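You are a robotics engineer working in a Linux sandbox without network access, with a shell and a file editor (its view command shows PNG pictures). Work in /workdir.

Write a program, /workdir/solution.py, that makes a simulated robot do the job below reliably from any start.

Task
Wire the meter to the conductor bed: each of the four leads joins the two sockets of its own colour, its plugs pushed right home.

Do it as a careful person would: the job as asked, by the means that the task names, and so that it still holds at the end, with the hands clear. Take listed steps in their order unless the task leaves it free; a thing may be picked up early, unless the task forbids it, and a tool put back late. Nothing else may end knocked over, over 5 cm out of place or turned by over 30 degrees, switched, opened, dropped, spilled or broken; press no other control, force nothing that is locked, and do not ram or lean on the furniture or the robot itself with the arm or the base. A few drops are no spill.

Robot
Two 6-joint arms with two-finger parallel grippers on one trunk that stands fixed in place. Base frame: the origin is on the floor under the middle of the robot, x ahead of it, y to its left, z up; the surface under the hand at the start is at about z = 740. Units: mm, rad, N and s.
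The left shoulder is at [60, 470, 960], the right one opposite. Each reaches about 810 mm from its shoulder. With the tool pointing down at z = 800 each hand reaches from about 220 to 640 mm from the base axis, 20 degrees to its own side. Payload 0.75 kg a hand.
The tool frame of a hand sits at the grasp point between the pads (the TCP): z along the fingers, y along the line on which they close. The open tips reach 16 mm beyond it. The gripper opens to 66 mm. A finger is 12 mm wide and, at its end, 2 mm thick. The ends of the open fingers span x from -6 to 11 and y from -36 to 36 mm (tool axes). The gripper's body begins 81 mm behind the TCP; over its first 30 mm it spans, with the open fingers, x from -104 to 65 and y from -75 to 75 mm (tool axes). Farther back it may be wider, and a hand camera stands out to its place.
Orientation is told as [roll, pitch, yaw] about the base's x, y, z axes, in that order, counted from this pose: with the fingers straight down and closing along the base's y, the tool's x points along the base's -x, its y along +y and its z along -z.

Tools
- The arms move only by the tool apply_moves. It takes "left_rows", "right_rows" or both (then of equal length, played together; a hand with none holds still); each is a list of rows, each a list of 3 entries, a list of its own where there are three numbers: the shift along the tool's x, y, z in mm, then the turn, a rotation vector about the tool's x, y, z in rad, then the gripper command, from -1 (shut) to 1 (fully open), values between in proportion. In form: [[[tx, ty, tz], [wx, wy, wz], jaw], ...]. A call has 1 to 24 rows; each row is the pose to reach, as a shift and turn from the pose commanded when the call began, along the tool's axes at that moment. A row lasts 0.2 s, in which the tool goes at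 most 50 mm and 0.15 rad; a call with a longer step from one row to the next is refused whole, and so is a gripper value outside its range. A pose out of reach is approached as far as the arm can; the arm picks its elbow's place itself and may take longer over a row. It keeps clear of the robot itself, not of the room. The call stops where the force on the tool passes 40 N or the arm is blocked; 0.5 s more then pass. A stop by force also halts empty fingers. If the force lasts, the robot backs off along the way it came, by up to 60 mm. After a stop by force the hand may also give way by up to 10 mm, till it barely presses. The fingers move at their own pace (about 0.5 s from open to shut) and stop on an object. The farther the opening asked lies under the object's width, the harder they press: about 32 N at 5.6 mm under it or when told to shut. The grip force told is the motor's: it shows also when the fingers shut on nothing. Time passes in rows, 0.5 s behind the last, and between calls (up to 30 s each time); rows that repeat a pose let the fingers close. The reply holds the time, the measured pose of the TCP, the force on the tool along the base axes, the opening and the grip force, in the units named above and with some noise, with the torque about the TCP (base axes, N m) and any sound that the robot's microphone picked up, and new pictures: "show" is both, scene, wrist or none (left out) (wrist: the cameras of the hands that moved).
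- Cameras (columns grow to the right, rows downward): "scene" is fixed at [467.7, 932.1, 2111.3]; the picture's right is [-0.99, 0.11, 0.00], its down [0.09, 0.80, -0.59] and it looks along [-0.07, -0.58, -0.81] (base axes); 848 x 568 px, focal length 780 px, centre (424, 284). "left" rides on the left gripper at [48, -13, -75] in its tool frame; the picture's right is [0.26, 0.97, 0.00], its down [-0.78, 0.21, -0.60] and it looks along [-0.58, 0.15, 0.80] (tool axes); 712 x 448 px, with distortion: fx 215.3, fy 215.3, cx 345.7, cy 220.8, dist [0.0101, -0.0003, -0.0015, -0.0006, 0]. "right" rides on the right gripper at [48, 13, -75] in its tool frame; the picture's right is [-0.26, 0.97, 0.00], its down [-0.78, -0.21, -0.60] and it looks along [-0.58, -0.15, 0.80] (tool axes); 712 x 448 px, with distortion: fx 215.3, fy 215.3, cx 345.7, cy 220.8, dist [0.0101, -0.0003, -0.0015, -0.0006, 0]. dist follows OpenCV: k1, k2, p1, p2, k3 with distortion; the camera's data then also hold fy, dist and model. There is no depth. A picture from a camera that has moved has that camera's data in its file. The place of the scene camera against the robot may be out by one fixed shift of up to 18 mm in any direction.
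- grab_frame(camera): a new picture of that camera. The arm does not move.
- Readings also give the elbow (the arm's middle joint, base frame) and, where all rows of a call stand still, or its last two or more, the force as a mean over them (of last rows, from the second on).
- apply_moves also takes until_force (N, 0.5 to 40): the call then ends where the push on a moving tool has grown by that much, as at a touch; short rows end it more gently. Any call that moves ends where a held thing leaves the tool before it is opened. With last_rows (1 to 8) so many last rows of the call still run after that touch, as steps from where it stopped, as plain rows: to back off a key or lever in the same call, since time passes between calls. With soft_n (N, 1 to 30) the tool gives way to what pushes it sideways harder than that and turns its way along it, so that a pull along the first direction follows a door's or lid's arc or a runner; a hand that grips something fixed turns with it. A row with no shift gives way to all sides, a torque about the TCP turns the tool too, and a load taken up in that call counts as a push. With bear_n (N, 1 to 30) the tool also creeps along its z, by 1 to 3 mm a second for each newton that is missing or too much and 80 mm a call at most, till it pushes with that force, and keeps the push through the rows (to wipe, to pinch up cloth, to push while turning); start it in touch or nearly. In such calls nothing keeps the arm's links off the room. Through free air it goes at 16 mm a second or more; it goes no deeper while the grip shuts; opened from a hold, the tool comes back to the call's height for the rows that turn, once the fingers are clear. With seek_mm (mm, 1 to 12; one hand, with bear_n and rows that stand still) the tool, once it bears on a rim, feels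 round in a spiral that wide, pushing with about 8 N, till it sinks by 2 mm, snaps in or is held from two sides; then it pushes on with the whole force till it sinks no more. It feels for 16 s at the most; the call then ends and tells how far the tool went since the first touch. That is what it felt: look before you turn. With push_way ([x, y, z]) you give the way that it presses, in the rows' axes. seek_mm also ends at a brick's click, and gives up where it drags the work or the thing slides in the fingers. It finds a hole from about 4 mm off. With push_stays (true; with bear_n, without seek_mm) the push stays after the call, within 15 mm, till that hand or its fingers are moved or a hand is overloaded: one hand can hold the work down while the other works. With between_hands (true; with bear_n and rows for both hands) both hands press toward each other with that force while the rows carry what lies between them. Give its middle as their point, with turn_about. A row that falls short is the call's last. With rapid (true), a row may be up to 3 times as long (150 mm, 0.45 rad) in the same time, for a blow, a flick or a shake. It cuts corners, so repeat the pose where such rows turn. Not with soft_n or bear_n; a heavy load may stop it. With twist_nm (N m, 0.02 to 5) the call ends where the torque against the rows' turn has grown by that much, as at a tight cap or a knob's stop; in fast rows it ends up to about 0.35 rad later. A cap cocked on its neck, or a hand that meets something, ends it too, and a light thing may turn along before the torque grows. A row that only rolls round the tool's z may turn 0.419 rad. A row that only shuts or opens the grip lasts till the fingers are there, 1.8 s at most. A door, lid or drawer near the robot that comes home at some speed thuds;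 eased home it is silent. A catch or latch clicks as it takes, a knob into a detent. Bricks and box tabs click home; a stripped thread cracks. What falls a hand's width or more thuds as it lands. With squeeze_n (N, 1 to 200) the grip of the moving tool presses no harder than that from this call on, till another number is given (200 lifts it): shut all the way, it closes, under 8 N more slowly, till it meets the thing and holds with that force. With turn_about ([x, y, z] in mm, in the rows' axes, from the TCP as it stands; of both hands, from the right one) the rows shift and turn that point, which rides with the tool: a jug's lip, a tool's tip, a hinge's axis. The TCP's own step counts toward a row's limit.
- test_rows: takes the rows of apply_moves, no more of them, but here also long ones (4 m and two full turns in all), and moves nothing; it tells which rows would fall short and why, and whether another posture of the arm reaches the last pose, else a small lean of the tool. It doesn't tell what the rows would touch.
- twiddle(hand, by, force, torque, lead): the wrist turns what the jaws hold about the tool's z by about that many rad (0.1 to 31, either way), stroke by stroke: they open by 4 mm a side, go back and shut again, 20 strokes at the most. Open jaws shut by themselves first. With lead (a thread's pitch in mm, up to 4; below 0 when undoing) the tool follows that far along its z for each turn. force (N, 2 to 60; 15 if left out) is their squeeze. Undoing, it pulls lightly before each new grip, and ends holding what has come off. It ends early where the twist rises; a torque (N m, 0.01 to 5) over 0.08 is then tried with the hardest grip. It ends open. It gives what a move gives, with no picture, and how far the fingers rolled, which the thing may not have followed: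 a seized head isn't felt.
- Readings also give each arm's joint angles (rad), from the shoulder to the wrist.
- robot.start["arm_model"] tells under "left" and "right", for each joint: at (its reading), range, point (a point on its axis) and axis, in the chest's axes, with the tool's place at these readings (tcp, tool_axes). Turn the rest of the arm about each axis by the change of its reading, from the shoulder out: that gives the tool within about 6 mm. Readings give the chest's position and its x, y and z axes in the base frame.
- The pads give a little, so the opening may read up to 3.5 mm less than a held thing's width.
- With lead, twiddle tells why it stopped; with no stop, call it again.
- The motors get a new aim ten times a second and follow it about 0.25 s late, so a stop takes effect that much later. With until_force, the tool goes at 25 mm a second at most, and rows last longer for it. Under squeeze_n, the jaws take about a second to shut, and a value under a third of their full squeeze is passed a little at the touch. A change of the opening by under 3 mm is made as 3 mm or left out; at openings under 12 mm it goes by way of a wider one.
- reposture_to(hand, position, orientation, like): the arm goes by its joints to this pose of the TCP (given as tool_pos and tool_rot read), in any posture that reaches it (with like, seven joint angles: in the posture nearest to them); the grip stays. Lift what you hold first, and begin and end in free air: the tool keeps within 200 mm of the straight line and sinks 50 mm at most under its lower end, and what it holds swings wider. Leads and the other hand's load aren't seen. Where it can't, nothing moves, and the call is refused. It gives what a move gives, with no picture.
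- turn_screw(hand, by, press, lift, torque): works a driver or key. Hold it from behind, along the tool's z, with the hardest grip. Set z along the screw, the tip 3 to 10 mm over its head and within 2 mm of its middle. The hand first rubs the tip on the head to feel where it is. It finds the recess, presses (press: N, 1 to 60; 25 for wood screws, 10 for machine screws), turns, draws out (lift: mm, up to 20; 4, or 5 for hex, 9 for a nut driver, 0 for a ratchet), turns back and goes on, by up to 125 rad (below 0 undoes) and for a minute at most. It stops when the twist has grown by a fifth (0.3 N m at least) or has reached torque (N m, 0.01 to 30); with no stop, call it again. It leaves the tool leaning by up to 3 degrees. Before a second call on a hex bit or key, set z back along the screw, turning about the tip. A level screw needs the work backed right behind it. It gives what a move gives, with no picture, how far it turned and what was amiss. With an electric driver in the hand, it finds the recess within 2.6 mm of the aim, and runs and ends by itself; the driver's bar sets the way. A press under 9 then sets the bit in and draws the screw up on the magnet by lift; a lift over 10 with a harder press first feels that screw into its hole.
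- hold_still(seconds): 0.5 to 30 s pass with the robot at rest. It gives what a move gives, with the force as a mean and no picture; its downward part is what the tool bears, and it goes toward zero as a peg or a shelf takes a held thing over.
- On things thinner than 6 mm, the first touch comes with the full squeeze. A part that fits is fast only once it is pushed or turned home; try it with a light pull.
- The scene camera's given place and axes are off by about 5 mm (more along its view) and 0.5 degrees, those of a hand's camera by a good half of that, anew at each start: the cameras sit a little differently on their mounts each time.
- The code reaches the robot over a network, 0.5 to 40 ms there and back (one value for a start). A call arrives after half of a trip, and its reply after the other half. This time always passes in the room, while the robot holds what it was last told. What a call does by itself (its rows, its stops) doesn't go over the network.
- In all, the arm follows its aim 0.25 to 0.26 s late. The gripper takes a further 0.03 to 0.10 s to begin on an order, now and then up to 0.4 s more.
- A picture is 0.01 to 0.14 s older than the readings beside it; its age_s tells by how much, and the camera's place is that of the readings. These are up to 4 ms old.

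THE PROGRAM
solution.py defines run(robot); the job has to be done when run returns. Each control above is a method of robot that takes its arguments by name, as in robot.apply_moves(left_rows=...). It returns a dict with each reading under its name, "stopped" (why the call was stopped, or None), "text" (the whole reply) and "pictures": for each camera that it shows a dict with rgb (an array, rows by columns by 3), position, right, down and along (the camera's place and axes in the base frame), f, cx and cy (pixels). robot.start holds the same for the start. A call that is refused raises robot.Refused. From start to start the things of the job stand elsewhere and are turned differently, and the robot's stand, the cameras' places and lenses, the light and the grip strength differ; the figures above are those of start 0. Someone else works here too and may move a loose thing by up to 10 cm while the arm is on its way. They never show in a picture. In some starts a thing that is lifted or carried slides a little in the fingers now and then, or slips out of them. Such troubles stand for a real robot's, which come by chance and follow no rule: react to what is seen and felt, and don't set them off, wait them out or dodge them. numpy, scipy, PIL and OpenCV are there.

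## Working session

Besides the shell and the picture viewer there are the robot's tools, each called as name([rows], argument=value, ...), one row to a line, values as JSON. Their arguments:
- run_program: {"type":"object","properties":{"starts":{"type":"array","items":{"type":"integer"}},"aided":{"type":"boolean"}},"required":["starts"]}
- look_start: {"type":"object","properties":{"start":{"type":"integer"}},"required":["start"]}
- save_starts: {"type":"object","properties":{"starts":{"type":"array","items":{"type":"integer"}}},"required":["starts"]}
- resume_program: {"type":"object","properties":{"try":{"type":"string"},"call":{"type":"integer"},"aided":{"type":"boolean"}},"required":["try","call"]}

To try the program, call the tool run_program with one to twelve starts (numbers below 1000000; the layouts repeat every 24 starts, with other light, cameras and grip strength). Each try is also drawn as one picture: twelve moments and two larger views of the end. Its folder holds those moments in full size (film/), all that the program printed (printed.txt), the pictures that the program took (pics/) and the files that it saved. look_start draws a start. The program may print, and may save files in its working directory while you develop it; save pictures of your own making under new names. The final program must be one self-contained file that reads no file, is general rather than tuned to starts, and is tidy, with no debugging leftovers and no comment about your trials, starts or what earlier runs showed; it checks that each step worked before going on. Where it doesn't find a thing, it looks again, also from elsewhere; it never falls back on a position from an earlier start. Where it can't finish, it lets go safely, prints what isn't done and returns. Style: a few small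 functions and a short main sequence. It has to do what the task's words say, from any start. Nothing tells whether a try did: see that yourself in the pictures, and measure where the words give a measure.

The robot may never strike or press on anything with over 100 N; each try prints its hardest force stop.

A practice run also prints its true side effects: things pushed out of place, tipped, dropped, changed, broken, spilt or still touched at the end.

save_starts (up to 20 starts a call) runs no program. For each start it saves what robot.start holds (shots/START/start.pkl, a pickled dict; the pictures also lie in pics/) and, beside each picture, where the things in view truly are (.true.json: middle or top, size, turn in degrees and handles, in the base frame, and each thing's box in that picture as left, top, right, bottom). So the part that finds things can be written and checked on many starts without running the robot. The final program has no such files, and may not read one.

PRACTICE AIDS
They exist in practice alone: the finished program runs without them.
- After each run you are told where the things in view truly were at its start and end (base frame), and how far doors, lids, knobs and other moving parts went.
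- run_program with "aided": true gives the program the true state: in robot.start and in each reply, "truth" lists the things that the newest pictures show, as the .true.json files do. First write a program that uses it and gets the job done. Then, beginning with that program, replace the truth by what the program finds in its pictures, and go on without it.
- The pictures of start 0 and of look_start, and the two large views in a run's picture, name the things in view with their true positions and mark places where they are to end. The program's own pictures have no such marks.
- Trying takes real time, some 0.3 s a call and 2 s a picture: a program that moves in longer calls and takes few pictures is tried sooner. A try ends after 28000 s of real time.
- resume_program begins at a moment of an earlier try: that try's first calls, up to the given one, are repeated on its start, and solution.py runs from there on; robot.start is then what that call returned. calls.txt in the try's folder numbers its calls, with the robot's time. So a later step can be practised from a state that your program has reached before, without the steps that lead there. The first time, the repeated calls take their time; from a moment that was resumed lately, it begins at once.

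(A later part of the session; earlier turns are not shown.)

```bash
cd /workdir && wc -l dev/main.py && sed -n 1,460p dev/main.py
```

```text
1339 dev/main.py
"""Wire the meter to the conductor bed: every lead joins the two sockets of its own colour.

Sockets and plugs are found with the hand cameras by fitting their outlines. A plug is taken from the
table, lined up with its socket as seen between the fingers, eased in, pressed home and checked.
"""
from contextlib import contextmanager, suppress
from dataclasses import dataclass

import cv2
import numpy as np
from scipy import ndimage
from scipy.optimize import least_squares
from scipy.spatial.transform import Rotation

COLOURS = ("blue", "black", "red", "yellow")
UP = np.array([0.0, 0.0, 1.0])
DOWN = np.diag([-1.0, 1.0, -1.0])
TABLE = 740.0
PLATE_X, PLATE_Z = 180.0, 830.0  # front and top of the robot's own base plate
CASE_HEIGHT, LOOP_HEIGHT = 105.0, 130.0  # how high the meter and the loops of the cords may stand

# Plug: pin length, and radius against the distance behind its shoulder. Socket: the coloured ring's radii.
PIN, BARREL = 16.0, 6.2
PROFILE = ([0.0, 29.0, 32.0, 43.0], [BARREL, BARREL, 4.1, 2.6])
RING_OUTER, RING_INNER = 11.1, 5.05
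CORD, HANG = 2.0, 530.0  # a cord's radius, and how far a lead hangs down from the hand

# One finger in tool axes, y counted from its pad: corners of its hull, and the edges that its camera sees.
FINGER = np.array([(-1.5, 0, 16), (7.5, 0, 16), (7.5, 2, 16), (-17.7, 4.8, -24), (17, 18, -24), (-30, 7.5, -48),
                   (27, 5.5, -46), (25, 26, -46), (-30, 36, -60), (20, 26, -66), (-30, 7, -80)])
FINGER_EDGES = np.array([[(-17.7, 4.8, -24), (-1.5, 0, 16)], [(0, 0, 16), (6, 0, 16)],
                         [(7.4, 4.3, 16), (11.1, 13.8, -4)]])
PALM = np.array([(-35, 75, -81), (35, 75, -81), (-104, 30, -81), (65, 30, -81)])

# The grip: the fingers lean towards the pin, so that their knuckles stay clear of the socket's panel.
LEAN = np.radians(22)
GRIP = np.array([0.9, 0.0, 11.8])
BEHIND, TIGHT = 17.0, 4.0  # how far behind its shoulder a plug is gripped, and the least room that the hand needs
THICK, AJAR, OPEN, WIDE = 12.6, 17.0, 26.0, 66.0  # openings; from the first on, more than a plug is in the grip

# The six moving joints: their places in the readings, their friction (rad) and their give (rad per N mm).
JOINTS = [0, 1, 3, 4, 5, 6]
FRICTION = np.array([2.0, 15.0, 8.0, 3.0, 4.5, 4.0]) / 1000
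GIVE = 1 / np.array([80e3, 280e3, 350e3, 90e3, 110e3, 100e3])
SWING = 9200.0  # the most torque asked of the first joint; with more the arm counts as blocked
import pickle  #DBG
np.set_printoptions(precision=2, suppress=True, linewidth=220)  #DBG
LIMIT = 1800  #DBG
FORCE = False  #DBG
DBG = dict(file=None, n=0, arm=None)  #DBG
def log(*a):  #DBG
    DBG["file"] = DBG["file"] or open("log.txt", "w")  #DBG
    print(f"{DBG['arm'].reply['time']:.0f}" if DBG["arm"] else "", *a, file=DBG["file"], flush=True)  #DBG
def truth(arm, colour, near):  #DBG
    t = [(t["centre"], t["tilt"], t.get("yaw")) for t in arm.reply.get("truth", []) if t["name"].startswith(colour) and "plug" in t["name"]]  #DBG
    return min(t, key=lambda t: np.linalg.norm(t[0] - near)) if t else ""  #DBG


class Setback(Exception):
    """A step did not work out."""


class Hemmed(Setback):
    """The plug that comes with this lies where it cannot be gripped cleanly."""


@dataclass(eq=False)
class Thing:
    """A plug (at its shoulder, way of its pin) or a socket (at its mouth, way into it)."""
    colour: str
    at: np.ndarray
    way: np.ndarray
    score: float = 1.0  # how well its picture matches
    crowded: float = 0.0
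    gap: float = None  # of a socket: how far its plug seems to stand out; None while it is empty
    snapped: bool = False
    home: bool = False


# ---------------------------------------------------------------- geometry

def unit(v):
    return v / np.linalg.norm(v, axis=-1, keepdims=True)


def turn(v):
    return Rotation.from_rotvec(v).as_matrix()


def turn_of(R):
    return Rotation.from_matrix(R).as_rotvec()


def heading(yaw, pitch=0.0):
    return np.array([np.cos(yaw) * np.cos(pitch), np.sin(yaw) * np.cos(pitch), np.sin(pitch)])


def angles(way):
    return np.arctan2(way[1], way[0]), np.arcsin(way[2])


def lattice(*ranges):
    return np.stack(np.meshgrid(*ranges, indexing="ij"), -1).reshape(-1, len(ranges)).astype(float)


def around(size, step):
    return np.arange(-(size // step), size // step + 1) * step


def hand_axes(yaw, lean=0.0, roll=0.0):
    """Tool axes for a level pin of this yaw: the fingers lean towards the pin and are rolled about it."""
    return Rotation.from_euler("yxz", [-lean, roll, yaw]).as_matrix() @ DOWN


def pin_way(lean):
    return np.array([-np.cos(lean), 0.0, np.sin(lean)])


def both_sides(points):
    return np.r_[points, points * [1, -1, 1]]


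def lookup(image, uv):
    return ndimage.map_coordinates(image, [uv[..., 1], uv[..., 0]], float, order=1)


# ---------------------------------------------------------------- pictures

class View:
    """A hand camera's picture with its place, its colours and the part that the fingers leave free."""

    def __init__(self, picture, p, R, width, offset, skew):
        self.p, self.R, self.width = p, R, width
        self.eye = p + (picture["position"] - p) @ skew - R @ offset
        self.axes = Rotation.from_matrix([picture[k] for k in ("right", "down", "along")]).as_matrix() @ skew
        self.focal = np.array([picture["f"], picture.get("fy", picture["f"])])
        self.centre = np.array([picture["cx"], picture["cy"]])
        self.dist = picture.get("dist", np.zeros(5))
        self.rgb = np.asarray(picture["rgb"])
        free = np.ones(self.rgb.shape[:2], np.uint8)
        for finger in np.split(both_sides(FINGER + [0, width / 2, 0]), 2):
            cv2.fillConvexPoly(free, cv2.convexHull(self.project(p + finger @ R.T).round().astype(np.int32)), 0)
        self.free = cv2.erode(free, np.ones((5, 5)), borderValue=0)
        self.white = self.table_colour()
        self.mask = {colour: np.int8((200 * mask - 100) * self.free) for colour, mask in self.masks().items()}
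        self.lasts = []  #DBG

    def table_colour(self):
        uv = self.project(lattice(np.arange(230, 500, 4), around(500, 4), [TABLE]))
        uv = uv[lookup(self.free, uv) > 0.5].astype(int)
        seen = self.rgb[uv[:, 1], uv[:, 0]] if len(uv) > 20 else self.rgb[self.free > 0]
        return np.median(seen[seen.sum(1) >= 0.75 * np.percentile(seen.sum(1), 95)], 0) + 1e-3

    def tones(self):
        """Red, green and blue against the table's colour."""
        return np.array([self.rgb[..., k] / white for k, white in enumerate(self.white)], np.float32)

    def tint(self, colour):
        """An image that is high where the colour is."""
        red, green, blue = self.tones()
        if colour == "black":
            return -np.minimum(np.max([red, green, 0.7 * blue], 0), 0.7)
        return {"blue": blue - 1.3 * red, "red": red - green, "yellow": green - blue}[colour]

    def masks(self):
        red, green, blue = tones = self.tones()
        scale = 0.35 * np.maximum(tones.max(0), 0.3)
        masks = {colour: np.clip(self.tint(colour) / scale - 0.65, 0, 1) for colour in COLOURS if colour != "black"}
        light = np.max([red, green, 0.7 * blue], 0)
        shade = light / cv2.morphologyEx(light + 0.01, cv2.MORPH_CLOSE, np.ones((55, 55)))
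        return masks | {"black": np.clip((0.68 - shade) / 0.25, 0, 1) * (1 - np.max(list(masks.values()), 0))}

    def project(self, points):
        ahead = (points - self.eye) @ self.axes.T
        x, y = np.moveaxis(np.clip(ahead[..., :2] / np.maximum(ahead[..., 2:], 1e-3), -4, 4), -1, 0)
        r = np.minimum(x * x + y * y, 9)
        k1, k2, p1, p2, k3 = self.dist
        gain = 1 + r * (k1 + r * (k2 + r * k3))
        return np.stack([x * gain + 2 * p1 * x * y + p2 * (r + 2 * x * x),
                         y * gain + 2 * p2 * x * y + p1 * (r + 2 * y * y)], -1) * self.focal + self.centre

    def shows(self, colour, points):
        """Per point: 0.5 where the colour shows, -0.5 where it does not, 0 where the point is hidden."""
        return lookup(self.mask[colour], self.project(points)) / 200

    def match(self, colour, inside, outside):
        return self.shows(colour, inside).mean(-1) - self.shows(colour, outside).mean(-1)


def find_edges(image, uv, along, reach):
    """Where the image falls most steeply across an outline: the places, the normals and the steepness."""
    normal = along[:, ::-1] * [-1, 1]
    steps = around(reach + 3, 0.25)
    line = uv[:, None] + steps[:, None] * normal[:, None]
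    cut = sum(lookup(image, line + k * along[:, None]) for k in (-1, 0, 1)) / 3
    fall = -4 * ndimage.gaussian_filter1d(cut, 3, axis=1, order=1)
    best = np.argmax(fall[:, 12:-12], 1) + 12
    before, peak, after = (fall[np.arange(len(uv)), best + k] for k in (-1, 0, 1))
    shift = steps[best] + 0.125 * np.clip((before - after) / np.minimum(before - 2 * peak + after, -1e-6), -2, 2)
    return uv + shift[:, None] * normal, normal, peak


def fit(view, image, outline, start, spread, reaches, prior=None, masked=True):
    """Adjust the parameters of an outline to the picture; gives them and the share of the outline that fits."""
    x = np.array(start, float)
    prior = x.copy() if prior is None else prior
    for reach in reaches:
        points, ways = outline(x)
        uv = view.project(points)
        along = unit(view.project(points + 0.1 * ways) - uv + 1e-9)
        found, normal, steep = find_edges(image, uv, along, reach)
        seen = (np.minimum(lookup(view.free, found), lookup(view.free, uv)) > 0.9) | (not masked)
        if seen.sum() < 8:
            return x, 0.0
        used = seen & (steep > max(0.015, 0.25 * np.percentile(steep[seen], 80)))

        def misses(x):
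            return ((view.project(outline(x)[0]) - found) * normal).sum(1)[used]

        def residuals(x):
            miss = misses(x)
            return np.r_[miss / (1 + (5 * miss / reach) ** 2) ** 0.25, 0.4 * (x - prior) / spread]

        x = least_squares(residuals, x, x_scale=spread, max_nfev=12).x
    view.lasts.append((view.project(outline(x)[0]), found, used, 0))  #DBG
    return x, (abs(misses(x)) < 0.8).sum() / max(seen.sum(), 0.5 * len(seen))


def finger_outline(view, offset):
    first, last = FINGER_EDGES[:, 0], FINGER_EDGES[:, 1]
    points = np.linspace(first, last, 11)[1:-1].reshape(-1, 3) + [0, view.width / 2, 0]
    ways = np.tile(unit(last - first), (9, 1))
    return view.p + (both_sides(points) + offset) @ view.R.T, np.r_[-ways, ways * [1, -1, 1]] @ view.R.T


def plug_outline(eye, at, way):
    """Points and directions of a plug's silhouette: the rim of its shoulder, then its sides from there on."""
    side = unit(np.cross(way, eye - at))
    front = np.cross(side, way)
    ahead = (eye - at) @ way
    arc = np.radians(np.linspace(-50, 50, 9))[:, None]
    rim = at + BARREL * (np.sin(arc) * side - np.sign(ahead) * np.cos(arc) * front)
    rim_ways = np.sin(arc) * front + np.sign(ahead) * np.cos(arc) * side
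    back = np.repeat(np.r_[np.linspace(2.5, 27.5, 12), 29.8, 31, np.linspace(34, 41, 5)], 2)[:, None]
    sign = np.resize([-1, 1], back.shape)
    radius = np.interp(back, *PROFILE)
    slope = (radius - np.interp(back + 0.1, *PROFILE)) / 0.1
    cos = np.clip((radius + slope * (ahead + back)) / ((eye - at) @ front), -0.95, 0.95)
    out = cos * front + sign * np.sqrt(1 - cos ** 2) * side
    return np.r_[rim, at - back * way + radius * out], np.r_[rim_ways, sign * (way + slope * out)]


def circle(at, way, radius, degrees):
    side = unit(np.cross(UP, way))
    arc = np.radians(degrees)[:, None]
    out = np.cos(arc) * side + np.sin(arc) * np.cross(way, side)
    return at + radius * out, np.cross(out, way)


def ring_outline(at, way, swell):
    outer, outer_ways = circle(at, way, RING_OUTER + swell, np.arange(0, 360, 10))
    inner, inner_ways = circle(at, way, RING_INNER - swell, np.arange(0, 360, 20))
    return np.r_[outer, inner], np.r_[outer_ways, -inner_ways]


def plug_marks(view, at, way, marks):
    """Points given as (ahead of the shoulder, beside the axis), for many poses of a plug at once."""
    way = np.broadcast_to(way, at.shape)
    return at[:, None] + np.asarray(marks) @ np.stack([way, unit(np.cross(way, view.eye - at))], 1)


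def plug_match(view, colour, at, way):
    inside = np.r_[lattice((-3, -10, -17, -24), (-4, 0, 4)), lattice((-33, -38, -43, -48), [0])]
    outside = np.r_[lattice((-3, -13, -23), (-10, 10)), lattice((-37, -44), (-7, 7)), lattice((9, 14, 20), (-4, 4))]
    return view.match(colour, plug_marks(view, at, way, inside), plug_marks(view, at, way, outside))


def overlaid(view, plug, height=0):
    """The share of a plug's barrel, or of the air above it, that shows the colour of another lead."""
    barrel = plug_marks(view, plug.at[None] + height * UP, plug.way, lattice(np.arange(-28, 0, 2), (-3, 0, 3)))
    return sum((view.shows(colour, barrel) > 0.1).mean() for colour in COLOURS if colour != plug.colour)


def crowding(view, plug, radius=BARREL):
    """How much is in the way of a grip: up to 0.5 for things beside the plug, up to 1 more for a cord across it."""
    sides = np.arange(radius + 5, 18, 3)
    beside = plug_marks(view, plug.at[None], plug.way, lattice(around(12, 2) - BEHIND, np.r_[-sides, sides]))
    taken = sum((view.shows(colour, beside) > 0.1).mean() for colour in COLOURS)
    return min(0.5, 2.5 * (taken + overlaid(view, plug, 15))) + min(1, 8 * overlaid(view, plug))


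def fit_lying(view, colour, middle, way):
    """Fit a plug whose barrel lies about here; gives it with a merit that also counts a cord at the right end."""
    tint = view.tint(colour)
    if colour == "black":
        tint = -0.35 * np.log(0.02 - tint)  # sets the plug off against its own shadow
    x, quality = fit(view, tint, lambda x: plug_outline(view.eye, x[:3], heading(*x[3:])),
                     [*middle + 15 * way, *angles(way)], [15, 15, 15, 0.5, 0.05], (6, 4, 2, 2))
    plug = Thing(colour, x[:3], heading(*x[3:]), score=quality)
    ends = [plug.at + np.outer(np.arange(*span), plug.way) for span in ((-54, -34, 3), (5, 28, 3))]
    return quality + 0.4 * view.match(colour, *ends), plug


def lying_plugs(view, colour, spots):
    """The plugs of a colour that lie on the table at any of the spots."""
    spots = spots[view.shows(colour, spots[:, None] + lattice((-2.5, 2.5), (-2.5, 2.5), [0])).mean(1) > 0.2]
    ways = [heading(yaw) for yaw in np.arange(0, 2 * np.pi, np.pi / 16)]
    scores = np.array([plug_match(view, colour, spots + 15 * way, way) for way in ways])
    rays, plugs = unit(spots - view.eye), []
    while len(spots) and scores.max() > 0.65:
        w, k = np.unravel_index(scores.argmax(), scores.shape)
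        offsets, distance = spots - spots[k], np.linalg.norm(spots[k] - view.eye)
        same = (abs(offsets @ ways[w]) < 25) & (abs(offsets @ np.cross(UP, ways[w])) < 8)
        fits = []
        for nearer in (0, 18, -15) if distance < 200 else [0]:
            if all(merit < 1.05 for merit, _ in fits):
                fits += [fit_lying(view, colour, spots[j] - nearer * rays[j], ways[i])
                         for i, j in ((w, k), (w - 16, np.argmax(same * scores[w - 16])))]
        merit, plug = max(fits, key=lambda found: found[0])
        if merit > 0.7 and plug.score > 0.5 and abs(plug.at[2] - spots[k, 2]) < 8 + 0.12 * distance:
            plug.dbg = np.array([plug.score, scores.max(), crowding(view, plug), merit])  #DBG
            plug.score, plug.crowded = min(merit / 1.3, scores.max()), crowding(view, plug)
            plugs.append(plug)
            axis = plug.at - np.outer(np.arange(0, 50, 4), plug.way) - view.eye
            same |= (np.linalg.norm(np.cross(rays[:, None], axis), axis=2) < 7).any(1) & (merit > 0.9)
        scores[:, same] = 0
    return plugs


def cord_pieces(view, colour, spots):
    """Straight pieces of a cord at any of the spots, each as the plug that would be gripped in the same way."""
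    spots = spots - (BARREL - CORD) * UP
    spots = spots[view.shows(colour, spots) > 0]
    ways = [heading(yaw) for yaw in np.arange(0, np.pi, np.pi / 24)]
    lines = [lattice(around(15, 3), sides) for sides in ((-0.7, 0.7), (-7, -4.5), (4.5, 7))]
    shown = np.array([[view.shows(colour, plug_marks(view, spots, way, line)).mean(1) for way in ways]
                      for line in lines])
    scores, pieces = shown[0] - shown[1:].max(0), []
    while len(spots) and scores.max() > 0.52:
        w, k = np.unravel_index(scores.argmax(), scores.shape)
        for way in (ways[w], -ways[w]):
            pieces.append(Thing(colour, spots[k] + BEHIND * way + (BARREL - CORD) * UP, way))
            pieces[-1].crowded = crowding(view, pieces[-1], CORD)
            pieces[-1].dbg = np.array([scores.max(), pieces[-1].crowded])  #DBG
        scores[:, np.linalg.norm(spots - spots[k], axis=1) < 10] = 0
    return pieces


def find_rings(view, colour, spots, way, doubt=0.1):
    """The empty sockets of a colour at any of the spots, the clearest first."""
    marks = [circle(0, way, radius, np.arange(0, 360, step))[0] for radius, step in ((8, 30), (14.5, 30), (3.5, 90))]
    spots = spots[view.shows(colour, spots[:, None] + marks[0][::3]).max(1) > 0]
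    scores = view.match(colour, spots[:, None] + marks[0], spots[:, None] + np.vstack(marks[1:]))
    while len(spots) and scores.max() > 0.35:
        best = spots[scores.argmax()]
        x, quality = fit(view, view.tint(colour), lambda x: ring_outline(x[:3], heading(*x[3:5]), x[5]),
                         [*best, *angles(way), 0], [15, 15, 15, doubt, doubt, 0.3], (4, 3, 2))
        view.ring = np.array([quality, scores.max(), x[5]])  #DBG
        if quality > 0.7:
            yield Thing(colour, x[:3], heading(*x[3:5]), score=quality)
        scores[np.linalg.norm(np.cross(spots - best, unit(best - view.eye)), axis=1) < 15] = 0


def held_plug(view, colour):
    """The plug between the fingers in tool axes, or None."""
    def pose(x):
        way = pin_way(LEAN + x[3]) + [0, x[4], 0]
        return GRIP + x[0] * way + [0, x[1], -x[2]], way

    def seen_pose(x):
        at, way = pose(x)
        return view.p + view.R @ at, view.R @ way

    starts = lattice(np.arange(2, 32, 2), [0], np.arange(-4, 9, 2), np.radians(around(45, 5)), [0])
    at, way = np.array([seen_pose(x) for x in starts]).transpose(1, 0, 2)
    scores = plug_match(view, colour, at, way)
    if scores.max() < 0.45:
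        return None
    usual = np.array([BEHIND, 0, 0, 0, 0])
    fits = [fit(view, view.tint(colour), lambda x: plug_outline(view.eye, *seen_pose(x)), start,
                [8, 1, 2, 0.15, 0.03], (5, 3, 2, 2), usual) for start in (usual, starts[scores.argmax()])]
    x, quality = max(fits, key=lambda found: found[1] - 0.3 * abs(found[0][3]))
    view.held = np.r_[x, quality, scores.max()]  #DBG
    return Thing(colour, *pose(x)) if quality > 0.6 else None


def seated_plug(view, socket):
    """A socket as it shows with its plug in it, or None."""
    def outline(x):
        way = heading(*x[3:5])
        points, ways = plug_outline(view.eye, x[:3], way)
        arc, arc_ways = circle(x[:3] + x[5] * way, way, RING_OUTER, np.arange(-10, 191, 10))
        return np.r_[points[19:], arc], np.r_[ways[19:], arc_ways]

    spots = socket.at + lattice(np.arange(-16, 9, 2), around(16, 2), around(16, 4))
    scores = plug_match(view, socket.colour, spots, socket.way)
    if scores.max() < 0.5:
        return None
    x = spots[scores.argmax()]
    for _ in range(2):
        x, quality = max((fit(view, view.tint(socket.colour), outline, [*x[:3], *angles(socket.way), gap],
                              [15, 15, 15, 0.03, 0.02, 5], (6, 4, 2, 2)) for gap in (0, 7)), key=lambda found: found[1])
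    view.seated = np.r_[x, quality, scores.max()]  #DBG
    mouth = x[:3] + x[5] * heading(*x[3:5])
    if quality < 0.75 or not -4 < x[5] < PIN or np.linalg.norm(mouth - socket.at) > 22:
        return None
    return Thing(socket.colour, mouth, heading(x[3]), gap=x[5])


# ---------------------------------------------------------------- arms

class Arm:
    """One arm. Its joints sag and stick, so each is aimed beyond the angle at which it is to stop."""

    def __init__(self, robot, side):
        self.robot, self.side, self.sign = robot, side, 1 if side == "left" else -1
        model, chest = robot.start["arm_model"][side], np.array(robot.start["chest position"])
        self.zero, self.range, self.axes = (np.array(model[key])[JOINTS] for key in ("at", "range", "axis"))
        self.axes = unit(self.axes)
        self.points = np.array(model["point"])[JOINTS] + chest
        self.tcp = np.array(model["tcp"]) + chest
        self.tool = Rotation.from_matrix(np.transpose(model["tool_axes"])).as_matrix()
        self.offset, self.skew = np.zeros(3), np.eye(3)  # how the camera's place and the hand's axes are misread
        self.snapped, self.tugs = False, []
        self.note(robot.start)
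        self.aim = self.q - 0.6 * self.lag(self.q)
        self.jaw, self.gentle, self.busy, self.other = WIDE, False, False, None

    def note(self, reply):
        self.reply = reply
        self.snapped |= "snap" in str(reply.get("heard"))
        self.p = np.array(reply[self.side + "_tool_pos"], float)
        R = Rotation.from_euler("xyz", reply[self.side + "_tool_rot"]).as_matrix() @ DOWN
        self.q = self.solve(self.p, R, np.array(reply[self.side + "_joint angles"])[JOINTS])[0]
        self.R, self.width = self.skew.T @ R, reply[self.side + "_width"]
        DBG["arm"] = self  #DBG
        if reply is not self.robot.start:  #DBG
            open("pics.txt", "a").write(f"{reply['time']} " * len(reply["pictures"]))  #DBG
            open("truth.txt", "a").write(repr((reply["time"], self.side, self.p.tolist(), [(t["name"][:3], t["centre"], t.get("corners")) for t in reply.get("truth", [])])) + "\n")  #DBG

    def pose(self, q):
        """Place, axes and Jacobian of the tool."""
        R, shift, axes, points = np.eye(3), np.zeros(3), [], []
        for step, axis, point in zip(turn(self.axes * (q - self.zero)[:, None]), self.axes, self.points):
            axes.append(R @ axis)
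            points.append(R @ point + shift)
            shift, R = R @ (point - step @ point) + shift, R @ step
        p = R @ self.tcp + shift
        return p, R @ self.tool, np.c_[np.cross(axes, p - np.array(points)), 200 * np.array(axes)].T

    def solve(self, p, R, q):
        for _ in range(25):
            at, axes, J = self.pose(q)
            miss = np.r_[p - at, 200 * turn_of(R @ axes.T)]
            if np.linalg.norm(miss) < 0.01:
                break
            step = np.linalg.solve(J.T @ J + np.eye(6), J.T @ miss)
            q = np.clip(q + step * min(1, 0.3 / abs(step).max()), *self.range.T)
        return q, np.linalg.norm(miss) < 1
```

```bash
cd /workdir && sed -n 460,920p dev/main.py
```

```text
    def route(self, q, p, R, step, swing):
        """Joint angles on the way to a pose: turning the way round that the wrist allows, and hopping over cords."""
        ends = []
        for at, axes in (self.pose(q)[:2], (p, R)):
            lean, roll, yaw = Rotation.from_matrix(axes @ DOWN).as_euler("yxz")
            ends.append(np.r_[at, (yaw + np.pi + self.sign * 0.8) % (2 * np.pi) - np.pi - self.sign * 0.8, -lean, roll])
        change = ends[1] - ends[0]
        count = int(max(np.linalg.norm(change[:3]) / step, np.linalg.norm(change[3:]) / swing)) + 1
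        poses, route = np.linspace(*ends, count + 1), []
        gone = np.linalg.norm(poses[:, :2] - ends[0][:2], axis=1)
        if gone[-1] > 80:
            hop = np.minimum(ends[0][2] + gone, ends[1][2] + gone[::-1])
            poses[:, 2] = np.maximum(poses[:, 2], np.minimum(hop, TABLE + LOOP_HEIGHT))
        for pose in poses[1:]:
            q, reached = self.solve(pose[:3], hand_axes(*pose[3:]), q)
            route.append(q)
        return route if reached else None

    def ease(self, p, R):
        """How freely the arm moves at a pose: 0 out of reach, 55 at best."""
        route = self.route(self.zero, p, self.skew @ R, 150, 0.6)
        if route is None or abs(route[-1][:, None] - self.range).min() < 0.08:
            return 0.0
        return min(55.0, np.linalg.svd(self.pose(route[-1])[2], compute_uv=False)[-1])

    def lag(self, q, way=0.0):
        stretch = np.linalg.norm((self.pose(q)[0] - self.points[0])[:2])
        return np.array([0, 0.027 + 5e-5 * (stretch - 450), 0, 0, 0, 0]) - way * FRICTION

    def send(self, aims, show="none", **options):
        """Play joint aims as rows, with the other arm out of the way; tells whether they ran to their end."""
        if self.other.busy:
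            self.other.park()
        self.busy, fine = True, [self.aim]
        for aim in aims:
            (p0, R0, _), (p, R, _) = self.pose(fine[-1]), self.pose(aim)
            size = max(np.linalg.norm(p - p0) / 40, 8 * np.linalg.norm(turn_of(R0.T @ R)),
                       4 * abs(aim - fine[-1]).max())
            fine += list(np.linspace(fine[-1], aim, int(size) + 2)[1:])
        for first in range(1, len(fine), 24):
            p0, R0, _ = self.pose(self.aim)
            batch = fine[first:first + 24]
            rows = [[(R0.T @ (p - p0)).tolist(), turn_of(R0.T @ R).tolist(), self.jaw / 33 - 1]
                    for p, R, _ in map(self.pose, batch)]
            last = first + 24 >= len(fine)
            try:
                self.note(self.robot.apply_moves(**{self.side + "_rows": rows}, **options,
                                                 show=show if last else "none"))
            except self.robot.Refused as refusal:
                raise Setback("the move was refused") from refusal
            self.aim = batch[-1]
            if self.reply["stopped"]:
                log("STOP", self.reply["stopped"], self.p)  #DBG
                self.aim = self.q - self.lag(self.q)
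                return False
        return True

    def go(self, p, R, step=24, show="none"):
        route = self.route(self.q, p, self.skew @ R, step, 0.1)
        if route is None:
            raise Setback("the place is out of reach")
        rest, aim, way, aims = self.q, self.aim, np.zeros(6), []
        for q in route:
            moves = (abs(q - rest) > 0.0012) | ((q - rest) * way > 0)
            way, rest = np.where(moves, np.sign(q - rest), way), np.where(moves, q, rest)
            aim = np.where(moves, q - self.lag(q, way), aim)
            aims.append(aim)
        if not self.send(aims + [aim], show):
            raise Setback("the move was stopped")
        self.aim = aim + 0.6 * np.clip(self.q - rest, -0.02, 0.02)

    def strain(self, way, force, wiggle, level, share):
        """Joint aims that make the tool push at this level, with a share of the friction of shoulder and elbow."""
        J, side = self.pose(self.q)[2], np.cross(UP, way)
        phase = np.linspace(0, 2 * np.pi, 13 if wiggle else 1)[:, None]
        loads = force * way + wiggle * (0.5 * np.sin(2 * phase) * side - np.sin(phase) * UP)
        torques = loads @ J[:3, :1]
        loads -= side * (torques - np.clip(torques, -SWING, SWING)) / (side @ J[:3, 0])
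        slide = np.clip(2000 * np.linalg.solve(J, np.r_[way, 0, 0, 0]), -1, 1) * [1, share, share, 1, 1, 1]
        sink = np.linalg.solve(J, np.r_[1.3 * np.clip(level - self.p[2], -3, 3) * UP, 0, 0, 0])
        aims = self.q + sink - self.lag(self.q, slide) + GIVE * (loads @ J[:3])
        aims[:, -1:] += 0.006 * wiggle * np.sin(2 * phase)
        return aims

    def press(self, way, force, level, wiggle=0.0):
        """Push with a force, wiggling if asked. Friction counts towards the force stop, so less is tried after one."""
        for share in (1, 0.5, 0):
            aims = self.strain(way, force, wiggle, level, share)
            self.dbg = share, (self.p[2] - level).round(1)  #DBG
            if self.send([*np.linspace(self.aim, aims[0], 4)[1:], *aims, aims[-1]]) or self.snapped:
                return

    def relax(self):
        self.send([self.q - self.lag(self.q)] * 2)

    def grip(self, jaw, gentle=False):
        """Move the fingers. A gentle grip lets a cord slip through that is caught somewhere."""
        options = {} if gentle == self.gentle else {"squeeze_n": 10 if gentle else 200}
        self.jaw, self.gentle = jaw, gentle
        if not self.send([self.aim] * 3, **options):
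            self.send([self.aim] * 3)

    def holds(self):
        return self.jaw == 0 and self.width > 8

    def view(self):
        width = self.width + 1.4 * self.holds()
        return View(self.reply["pictures"][self.side], self.p, self.R, width, self.offset, self.skew)

    def trim(self, ring, way):
        """Learn how the hand's axes are misread from a ring that is known to face this way; gives its place."""
        slant = turn(np.cross(way, ring.way))
        self.skew, self.R = self.skew @ slant, slant.T @ self.R
        return self.p + (ring.at - self.p) @ slant

    def look(self, p, R, step=24):
        self.go(p, R, step, "wrist")
        return self.view()

    def overlook(self, p, R):
        """A view from high up. The fingers shut to clear it, but only there, where no cord can be between them."""
        if self.jaw:
            self.go(p, R)
            self.jaw = 0
            self.send([self.aim] * 3, "wrist")
            return self.view()
        return self.look(p, R)

    def park(self):
        if self.p[2] < TABLE + LOOP_HEIGHT:
            self.go(np.r_[np.clip(self.p[0] - 20, 260, 440), self.p[1], TABLE + LOOP_HEIGHT + 10], self.R)
        self.go(np.array([320, 340 * self.sign, TABLE + 220]), hand_axes(0, LEAN))
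        self.busy = False

    def find_fingers(self):
        """Learn how the camera sits on its mount from where the open fingers show."""
        view = self.view()
        fits = [fit(view, view.tint("black"), lambda x: finger_outline(view, x), start, [10, 10, 10],
                    (20, 12, 6, 3, 2), np.zeros(3), masked=False) for start in ([0, 0, 0], [-5, 0, 6], [5, 0, -6])]
        self.offset = max(fits, key=lambda found: found[1])[0]


# ---------------------------------------------------------------- planning

def nearest(things, at):
    return min(things, key=lambda thing: np.linalg.norm(thing.at - at))


def unfinished(sockets):
    return sorted({socket.colour for socket in sockets if socket.gap is None})


def stands_out(socket):
    return socket.gap is not None and not socket.home


def started(plug, sockets):
    """The socket that holds the other plug of the same lead, or None."""
    return next((socket for socket in sockets if socket.colour == plug.colour and socket.gap is not None), None)


def before_panels(p, sockets, room):
    """The place nearest to p that leaves this room in front of the panels."""
    socket = nearest(sockets, p)
    p = p - max(0, room - (socket.at - p) @ socket.way) * socket.way
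    return np.r_[max(p[0], PLATE_X + 65), p[1:]]


def roomy(arm, p, R, sockets, room):
    """A pose near a wanted one that keeps off the panels and is within the arm's reach."""
    p = before_panels(p, sockets, room)
    places = np.linspace(p, [340, 250 * arm.sign, p[2]], 16)
    return next((place for place in places if arm.ease(place, R) > 8), p), R


def clearance(p, R, sockets):
    """The least room between the open hand and the panels, the plugs in them and the robot's plate."""
    corners = np.r_[FINGER + [0, OPEN / 2, 0], PALM]
    points = p + both_sides(np.r_[corners, (corners + corners[2]) / 2]) @ R.T
    rooms = [np.maximum(points[:, 0] - PLATE_X, points[:, 2] - PLATE_Z)]
    panel = nearest(sockets, p)
    rooms.append(np.maximum((panel.at - points) @ panel.way, points[:, 2] - TABLE - CASE_HEIGHT))
    for socket in sockets:
        if socket.gap is not None:
            for back in (10, 30, 50):
                rooms.append(np.linalg.norm(points - socket.at + back * socket.way, axis=1) - 12)
    return np.min(rooms)


def grip_pose(plug, lean, roll):
    """The tool pose in which the fingertips are just on the table on both sides of a lying plug."""
    R = hand_axes(angles(plug.way)[0], lean, roll)
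    depth = (BARREL - (BARREL + 2) * abs(np.sin(roll))) / np.cos(roll)
    lowest = FINGER[1] if lean > 0 else FINGER[0]
    hold = np.array([FINGER[1, 0] / 2 + FINGER[0, 0] / 2, 0, 16])
    upward = np.array([-np.sin(lean), 0, -np.cos(lean)])
    hold = hold + ((lowest - hold) @ upward + depth) * upward
    return plug.at - BEHIND * plug.way - R @ hold, R


def plan_grip(arm, plug, sockets, most_roll=30):
    """The cost, lean and roll of the best grip on a lying plug; the cost is endless where there is none."""
    options = []
    for lean, roll in lattice(np.degrees([LEAN]).tolist() + [8, -8], around(most_roll, 10)):
        pose = grip_pose(plug, *np.radians([lean, roll]))
        cost = abs(roll) + 2 * abs(np.degrees(LEAN) - lean) + 3 * max(0, 15 - clearance(*pose, sockets))
        options.append((cost, *np.radians([lean, roll])))
    best = (np.inf, LEAN, 0.0)
    for cost, lean, roll in sorted(options):
        if cost < best[0]:
            ease = arm.ease(*grip_pose(plug, lean, roll))
            best = min(best, (cost + max(0, 35 - ease) if ease > 12 else np.inf, lean, roll))
    return best


def plan_roll(arm, at, way):
    """The roll with which the arm best holds a plug in a pose, and the ease of it."""
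    options = []
    for roll in np.radians(around(30, 10)):
        R = hand_axes(angles(way)[0], LEAN, roll)
        options.append((arm.ease(at - R @ (GRIP + BEHIND * pin_way(LEAN)), R) - 35 * abs(roll), roll))
    return max(options)


def lever(arm, socket):
    """How far beside the shoulder the push on a socket passes; from far across the arm cannot push hard."""
    return abs(np.cross(socket.at - arm.points[0], socket.way)[2])


def margin(plug, sockets):
    """How far a plug lies from the table's edge or from the panels, where it would be hard to get."""
    return min(plug.at[0] - PLATE_X, nearest(sockets, plug.at).at[0] + 35 - plug.at[0])


def in_lane(plug, socket):
    """Whether a plug lies in front of a socket, where the cord from it comes down."""
    offset = socket.at - plug.at + BEHIND * plug.way
    return -20 < offset @ socket.way < 220 and abs(np.cross(offset, socket.way)[2]) < 38


def urgency(plug, plugs, sockets):
    """How soon a plug should be taken. Of a loose lead, the end that is left lying swings away from the other."""
    least = min(margin(other, sockets) for other in plugs if other.colour == plug.colour)
    if started(plug, sockets):
        return 40 - 0.3 * least
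    return -0.3 * least - 2 * (margin(plug, sockets) - least)


def choose_socket(arm, plug, plugs, sockets):
    """The cost of the best socket that an arm can push a plug into, and the socket or None."""
    others = [other for other in plugs if other.colour != plug.colour or np.linalg.norm(other.at - plug.at) > 35]
    options = [(np.inf, None)]
    for socket in sockets:
        if socket.colour == plug.colour and socket.gap is None and lever(arm, socket) < 515:
            covered = {other.colour for other in others if in_lane(other, socket)}
            cost = 70 * len(covered) - 35 * (plug.colour in covered) + 0.05 * np.linalg.norm(socket.at - plug.at)
            if plan_roll(arm, socket.at, socket.way)[0] > 12:
                options.append((cost, socket))
    return min(options, key=lambda option: option[0])


def plan_job(arm, plug, plugs, sockets):
    """The costs of an arm's grip on a plug and of what follows, and the socket: None if it must change hands."""
    grip, lean, roll = plan_grip(arm, plug, sockets)
    cost, socket = choose_socket(arm, plug, plugs, sockets)
    if grip == np.inf:
        return 100, 150 + lever(arm, Thing(plug.colour, plug.at, heading(0))), socket
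    if socket is None:
        cost = 60 + 200 * (not started(plug, sockets)) + choose_socket(arm.other, plug, plugs, sockets)[0]
    return grip, min(cost, 30) if clearance(*grip_pose(plug, lean, roll), sockets) < TIGHT else cost, socket


def tried(plug, attempts):
    """The arms that have taken on a plug at this place in vain."""
    return [arm for arm, other in attempts if other.colour == plug.colour and np.linalg.norm(other.at - plug.at) < 40]


def choose_job(arms, plugs, sockets, attempts):
    """The arm, plug and socket to take on next, or None. A hard grip is not put off, as it gets no easier."""
    jobs = []
    for plug in (plug for plug in plugs if plug.colour in unfinished(sockets)):
        failed, options = tried(plug, attempts), []
        for arm in arms:
            grip, cost, socket = plan_job(arm, plug, plugs, sockets)
            cost += grip + 60 * failed.count(arm) + 0.1 * np.linalg.norm(plug.at[:2] - arm.points[0, :2])
            options.append((cost, grip, arm, socket))
        cost, grip, arm, socket = min(options, key=lambda option: option[0])
        cost += 60 * (plug.crowded + len(failed)) + 100 * (1 - plug.score) - urgency(plug, plugs, sockets)
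        if len(failed) < 4 and cost < np.inf:
            jobs.append((cost - 0.75 * grip, arm, plug, socket))
    log("  jobs", [(round(j[0]), j[1].side[0], j[2].colour, j[2].at[:2].round(), j[3] and round(j[3].at[1])) for j in sorted(jobs, key=lambda j: j[0])[:8]])  #DBG
    return min(jobs, key=lambda job: job[0])[1:] if jobs else None


def clear_spot(views, sockets, near, sides):
    """A place for a plug between the edge and the panels and between two values of y, clear of what the views show."""
    front = nearest(sockets, near).at[0] - 114
    places = lattice(np.arange(290, max(front, 300), 10), np.arange(min(sides), max(sides) + 1, 10), [TABLE + BARREL])
    patch = lattice(around(60, 4), around(48, 4), [0])
    weight = np.exp(-(patch[:, 0] / 40) ** 2 - (patch[:, 1] / 28) ** 2)
    taken = sum((view.shows(colour, places[:, None] + patch) > 0) @ weight for view in views for colour in COLOURS)
    return places[np.argmin(taken + 0.03 * np.linalg.norm(places - near, axis=1))]


# ---------------------------------------------------------------- looking

def inspect(arm, socket, empty=False):
    """Look at a socket from close by: note where it is, and whether its plug is missing or stands well out."""
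    R = hand_axes(angles(socket.way)[0], LEAN, plan_roll(arm, socket.at, socket.way)[1])
    arm.jaw = WIDE
    for side, height in ((0, 40), (12, 55), (-12, 30)):
        p = socket.at - 55 * socket.way + [0, side, height]
        view = arm.look(np.r_[p[:2], max(p[2], TABLE + 70)], R)
        filled = None if empty else seated_plug(view, socket)
        spots = socket.at + lattice(around(20, 20), around(36, 2), around(36, 2))
        ring = None if filled else next(find_rings(view, socket.colour, spots, socket.way), None)
        log("inspect", arm.side, socket.colour, socket.at, "seated", getattr(view, "seated", None), "ring", ring and (ring.at, ring.way, view.ring), truth(arm, socket.colour, socket.at) if socket.gap is not None else "")  #DBG
        if filled:
            socket.at, socket.gap = arm.trim(filled, socket.way), filled.gap
        elif ring and ring.score > (0.75 if socket.gap is None else 0.9):
            socket.at, socket.gap = arm.trim(ring, socket.way), None
            socket.snapped = socket.home = False
        else:
            continue
        return True
    return False


def handiest(arms, socket):
    return min(arms, key=lambda arm: lever(arm, socket))


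def spot_sockets(arm, p, sockets):
    """Look at the panels from a place, and add the sockets that are new and stand in line with the others."""
    view = arm.overlook(p, hand_axes(0, np.radians(40)))
    spots = lattice((450, 490, 530, 570), around(540, 2), np.arange(TABLE + 10, TABLE + 80, 2))
    rings = [ring for colour in COLOURS for ring in find_rings(view, colour, spots, heading(0))]
    log("rings", arm.side, [(r.colour, r.at.round()) for r in rings])  #DBG
    row = [thing.at for thing in sockets + rings if thing.colour != "black"]
    for ring in sorted(rings, key=lambda ring: -arm.sign * ring.at[1]) if len(row) > 1 else []:
        known = [socket.at for socket in sockets if socket.colour == ring.colour]
        new = len(known) < 2 and all(np.linalg.norm(at - ring.at) > 100 for at in known)
        in_line = (abs(ring.at - np.median(row, 0))[[0, 2]] < 30).all()
        socket = Thing(ring.colour, ring.at, heading(0))
        if new and in_line and lever(arm, socket) < 515 and inspect(arm, socket, empty=True):
            sockets.append(socket)


def find_sockets(arms):
    """All sockets that can be found. They stand in one row, which tells the way into them."""
    sockets = []
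    places = (370, 170, 160), (360, 330, 150), (360, 40, 140), (400, 240, 130), (320, 420, 150), (400, 100, 150)
    for x, y, z in places:
        for arm in arms:
            if len(sockets) < 2 * len(COLOURS):
                with suppress(Setback):
                    spot_sockets(arm, np.array([x, y * arm.sign, TABLE + z]), sockets)
    if len(sockets) > 4:
        x, y, _ = np.transpose([socket.at for socket in sockets])
        for socket in sockets:
            socket.way = heading(-np.arctan(np.polyfit(y, x, 1)[0]))
    log("sockets", [(s.colour, s.at.round()) for s in sockets], sockets[0].way)  #DBG
    return sockets


def survey(arm, sockets, wide=False):
    """Views of the arm's side of the table."""
    places = ((0, 320), (-130, 320), (-150, 20), (-20, 20), (-70, 180)) if wide else ((0, 120), (-125, 120))
    front = min(420, min(socket.at[0] for socket in sockets) - 70)
    views = []
    for x, y in places if unfinished(sockets) else []:
        with suppress(Setback):
            p = np.array([max(front + x, 270), y * arm.sign, TABLE + 200])
            views.append(arm.overlook(p, hand_axes(0, np.radians(0 if x else 8))))
    return views


def loose_plugs(views, sockets):
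    """The plugs that the views show lying on the table. One plug may come up several times."""
    spots = lattice(np.arange(PLATE_X, 580, 2), around(560, 2), [TABLE + BARREL])
    plugs = []
    for view in views:
        for plug in (plug for colour in unfinished(sockets) for plug in lying_plugs(view, colour, spots)):
            ray = unit(plug.at - view.eye)
            stuck = any(s.colour == plug.colour and s.gap is not None and plug.way @ s.way > 0.9 and
                        np.linalg.norm(np.cross(s.at - view.eye, ray)) < 40 for s in sockets)
            plug.at = view.eye + ray * (TABLE + BARREL - view.eye[2]) / ray[2]
            plug.way = heading(angles(plug.way)[0])
            if not stuck and plug.at[0] > PLATE_X and (margin(plug, sockets) > 75 or plug.score > 0.74):
                plugs.append(plug)
    log("survey", [(p.colour, p.at[:2].round(), round(np.degrees(angles(p.way)[0])), p.dbg) for p in plugs])  #DBG
    return plugs


def free_pieces(view, colour, sockets, middle, size):
    """The pieces of a cord near a place that lie on the open table."""
    spots = np.r_[middle[:2], TABLE + BARREL] + lattice(around(size, 1.5), around(size, 1.5), [0])
    spots = spots[(spots[:, 0] > PLATE_X + 30) & (spots[:, 0] < nearest(sockets, middle).at[0] - 20)]
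    return cord_pieces(view, colour, spots)


def hidden_plug(views, colour, sockets):
    """Where a plug that does not show is likely to be: beyond where its cord runs off the open table."""
    pieces = [piece for view in views for piece in free_pieces(view, colour, sockets, view.p, 200)]
    if not pieces:
        return None
    piece = min(pieces, key=lambda piece: margin(piece, sockets))
    log("hidden", colour, piece.at, piece.way, len(pieces))  #DBG
    return Thing(colour, piece.at + 70 * piece.way, piece.way, score=0.0)


def find_again(view, plug, span, find=lying_plugs):
    """The plug or piece of cord in a view that agrees best with one seen before, or None."""
    spots = plug.at - BEHIND * plug.way + lattice(around(span, 2), around(span, 2), [0])
    found = find(view, plug.colour, spots)
    log("  again", span, [(p.at, round(np.degrees(angles(p.way)[0])), p.dbg) for p in found[:4]], truth(DBG["arm"], plug.colour, plug.at))  #DBG
    costs = [np.linalg.norm(other.at - plug.at) - 10 * other.way @ plug.way - 30 * other.score for other in found]
    return found[np.argmin(costs)] if found else None


# ---------------------------------------------------------------- handling

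def hover_over(arm, plug, sockets):
    """Find a plug again from above it, also where it has been moved meanwhile."""
    def look(height, span):
        cost, lean, roll = plan_grip(arm, plug, sockets)
        p, R = grip_pose(plug, lean, roll)
        p, R = np.r_[p[:2] - 15 * plug.way[:2], TABLE + height], R if cost < np.inf else hand_axes(0, LEAN)
        return find_again(arm.look(*roomy(arm, p, R, sockets, 55)), plug, span)

    for _ in range(3):
        found = look(83, 60)
        if found and np.linalg.norm(found.at - plug.at) < 45 and found.way @ plug.way > 0.7:
            return found
        found = found or look(148, 130)
        if not found:
            raise Setback("the plug is not where it was seen")
        plug = Thing(plug.colour, np.r_[found.at[:2], TABLE + BARREL], found.way)
    raise Hemmed(plug)


def come_down(arm, thing, lean, roll, find):
    """Bring the open fingers to just above a lying thing, correcting by sight; gives the thing as last seen."""
    def look(height):
        p, R = grip_pose(thing, lean, roll)
        p = p - R @ [np.sin(lean), 0, np.cos(lean)] * (height + 13 * abs(roll))
        found = find_again(arm.look(p, R, 12), thing, 24, find)
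        return found if found and found.way @ thing.way > 0.5 else None

    for _ in range(3):
        found = look(20) or look(38) or look(56)
        if not found:
            raise Setback("the thing was lost from sight")
        settled, thing = np.linalg.norm(found.at - thing.at) < 8, found
        if settled:
            break
    return thing


def pinch(arm, p, R, ajar=False, gentle=False):
```

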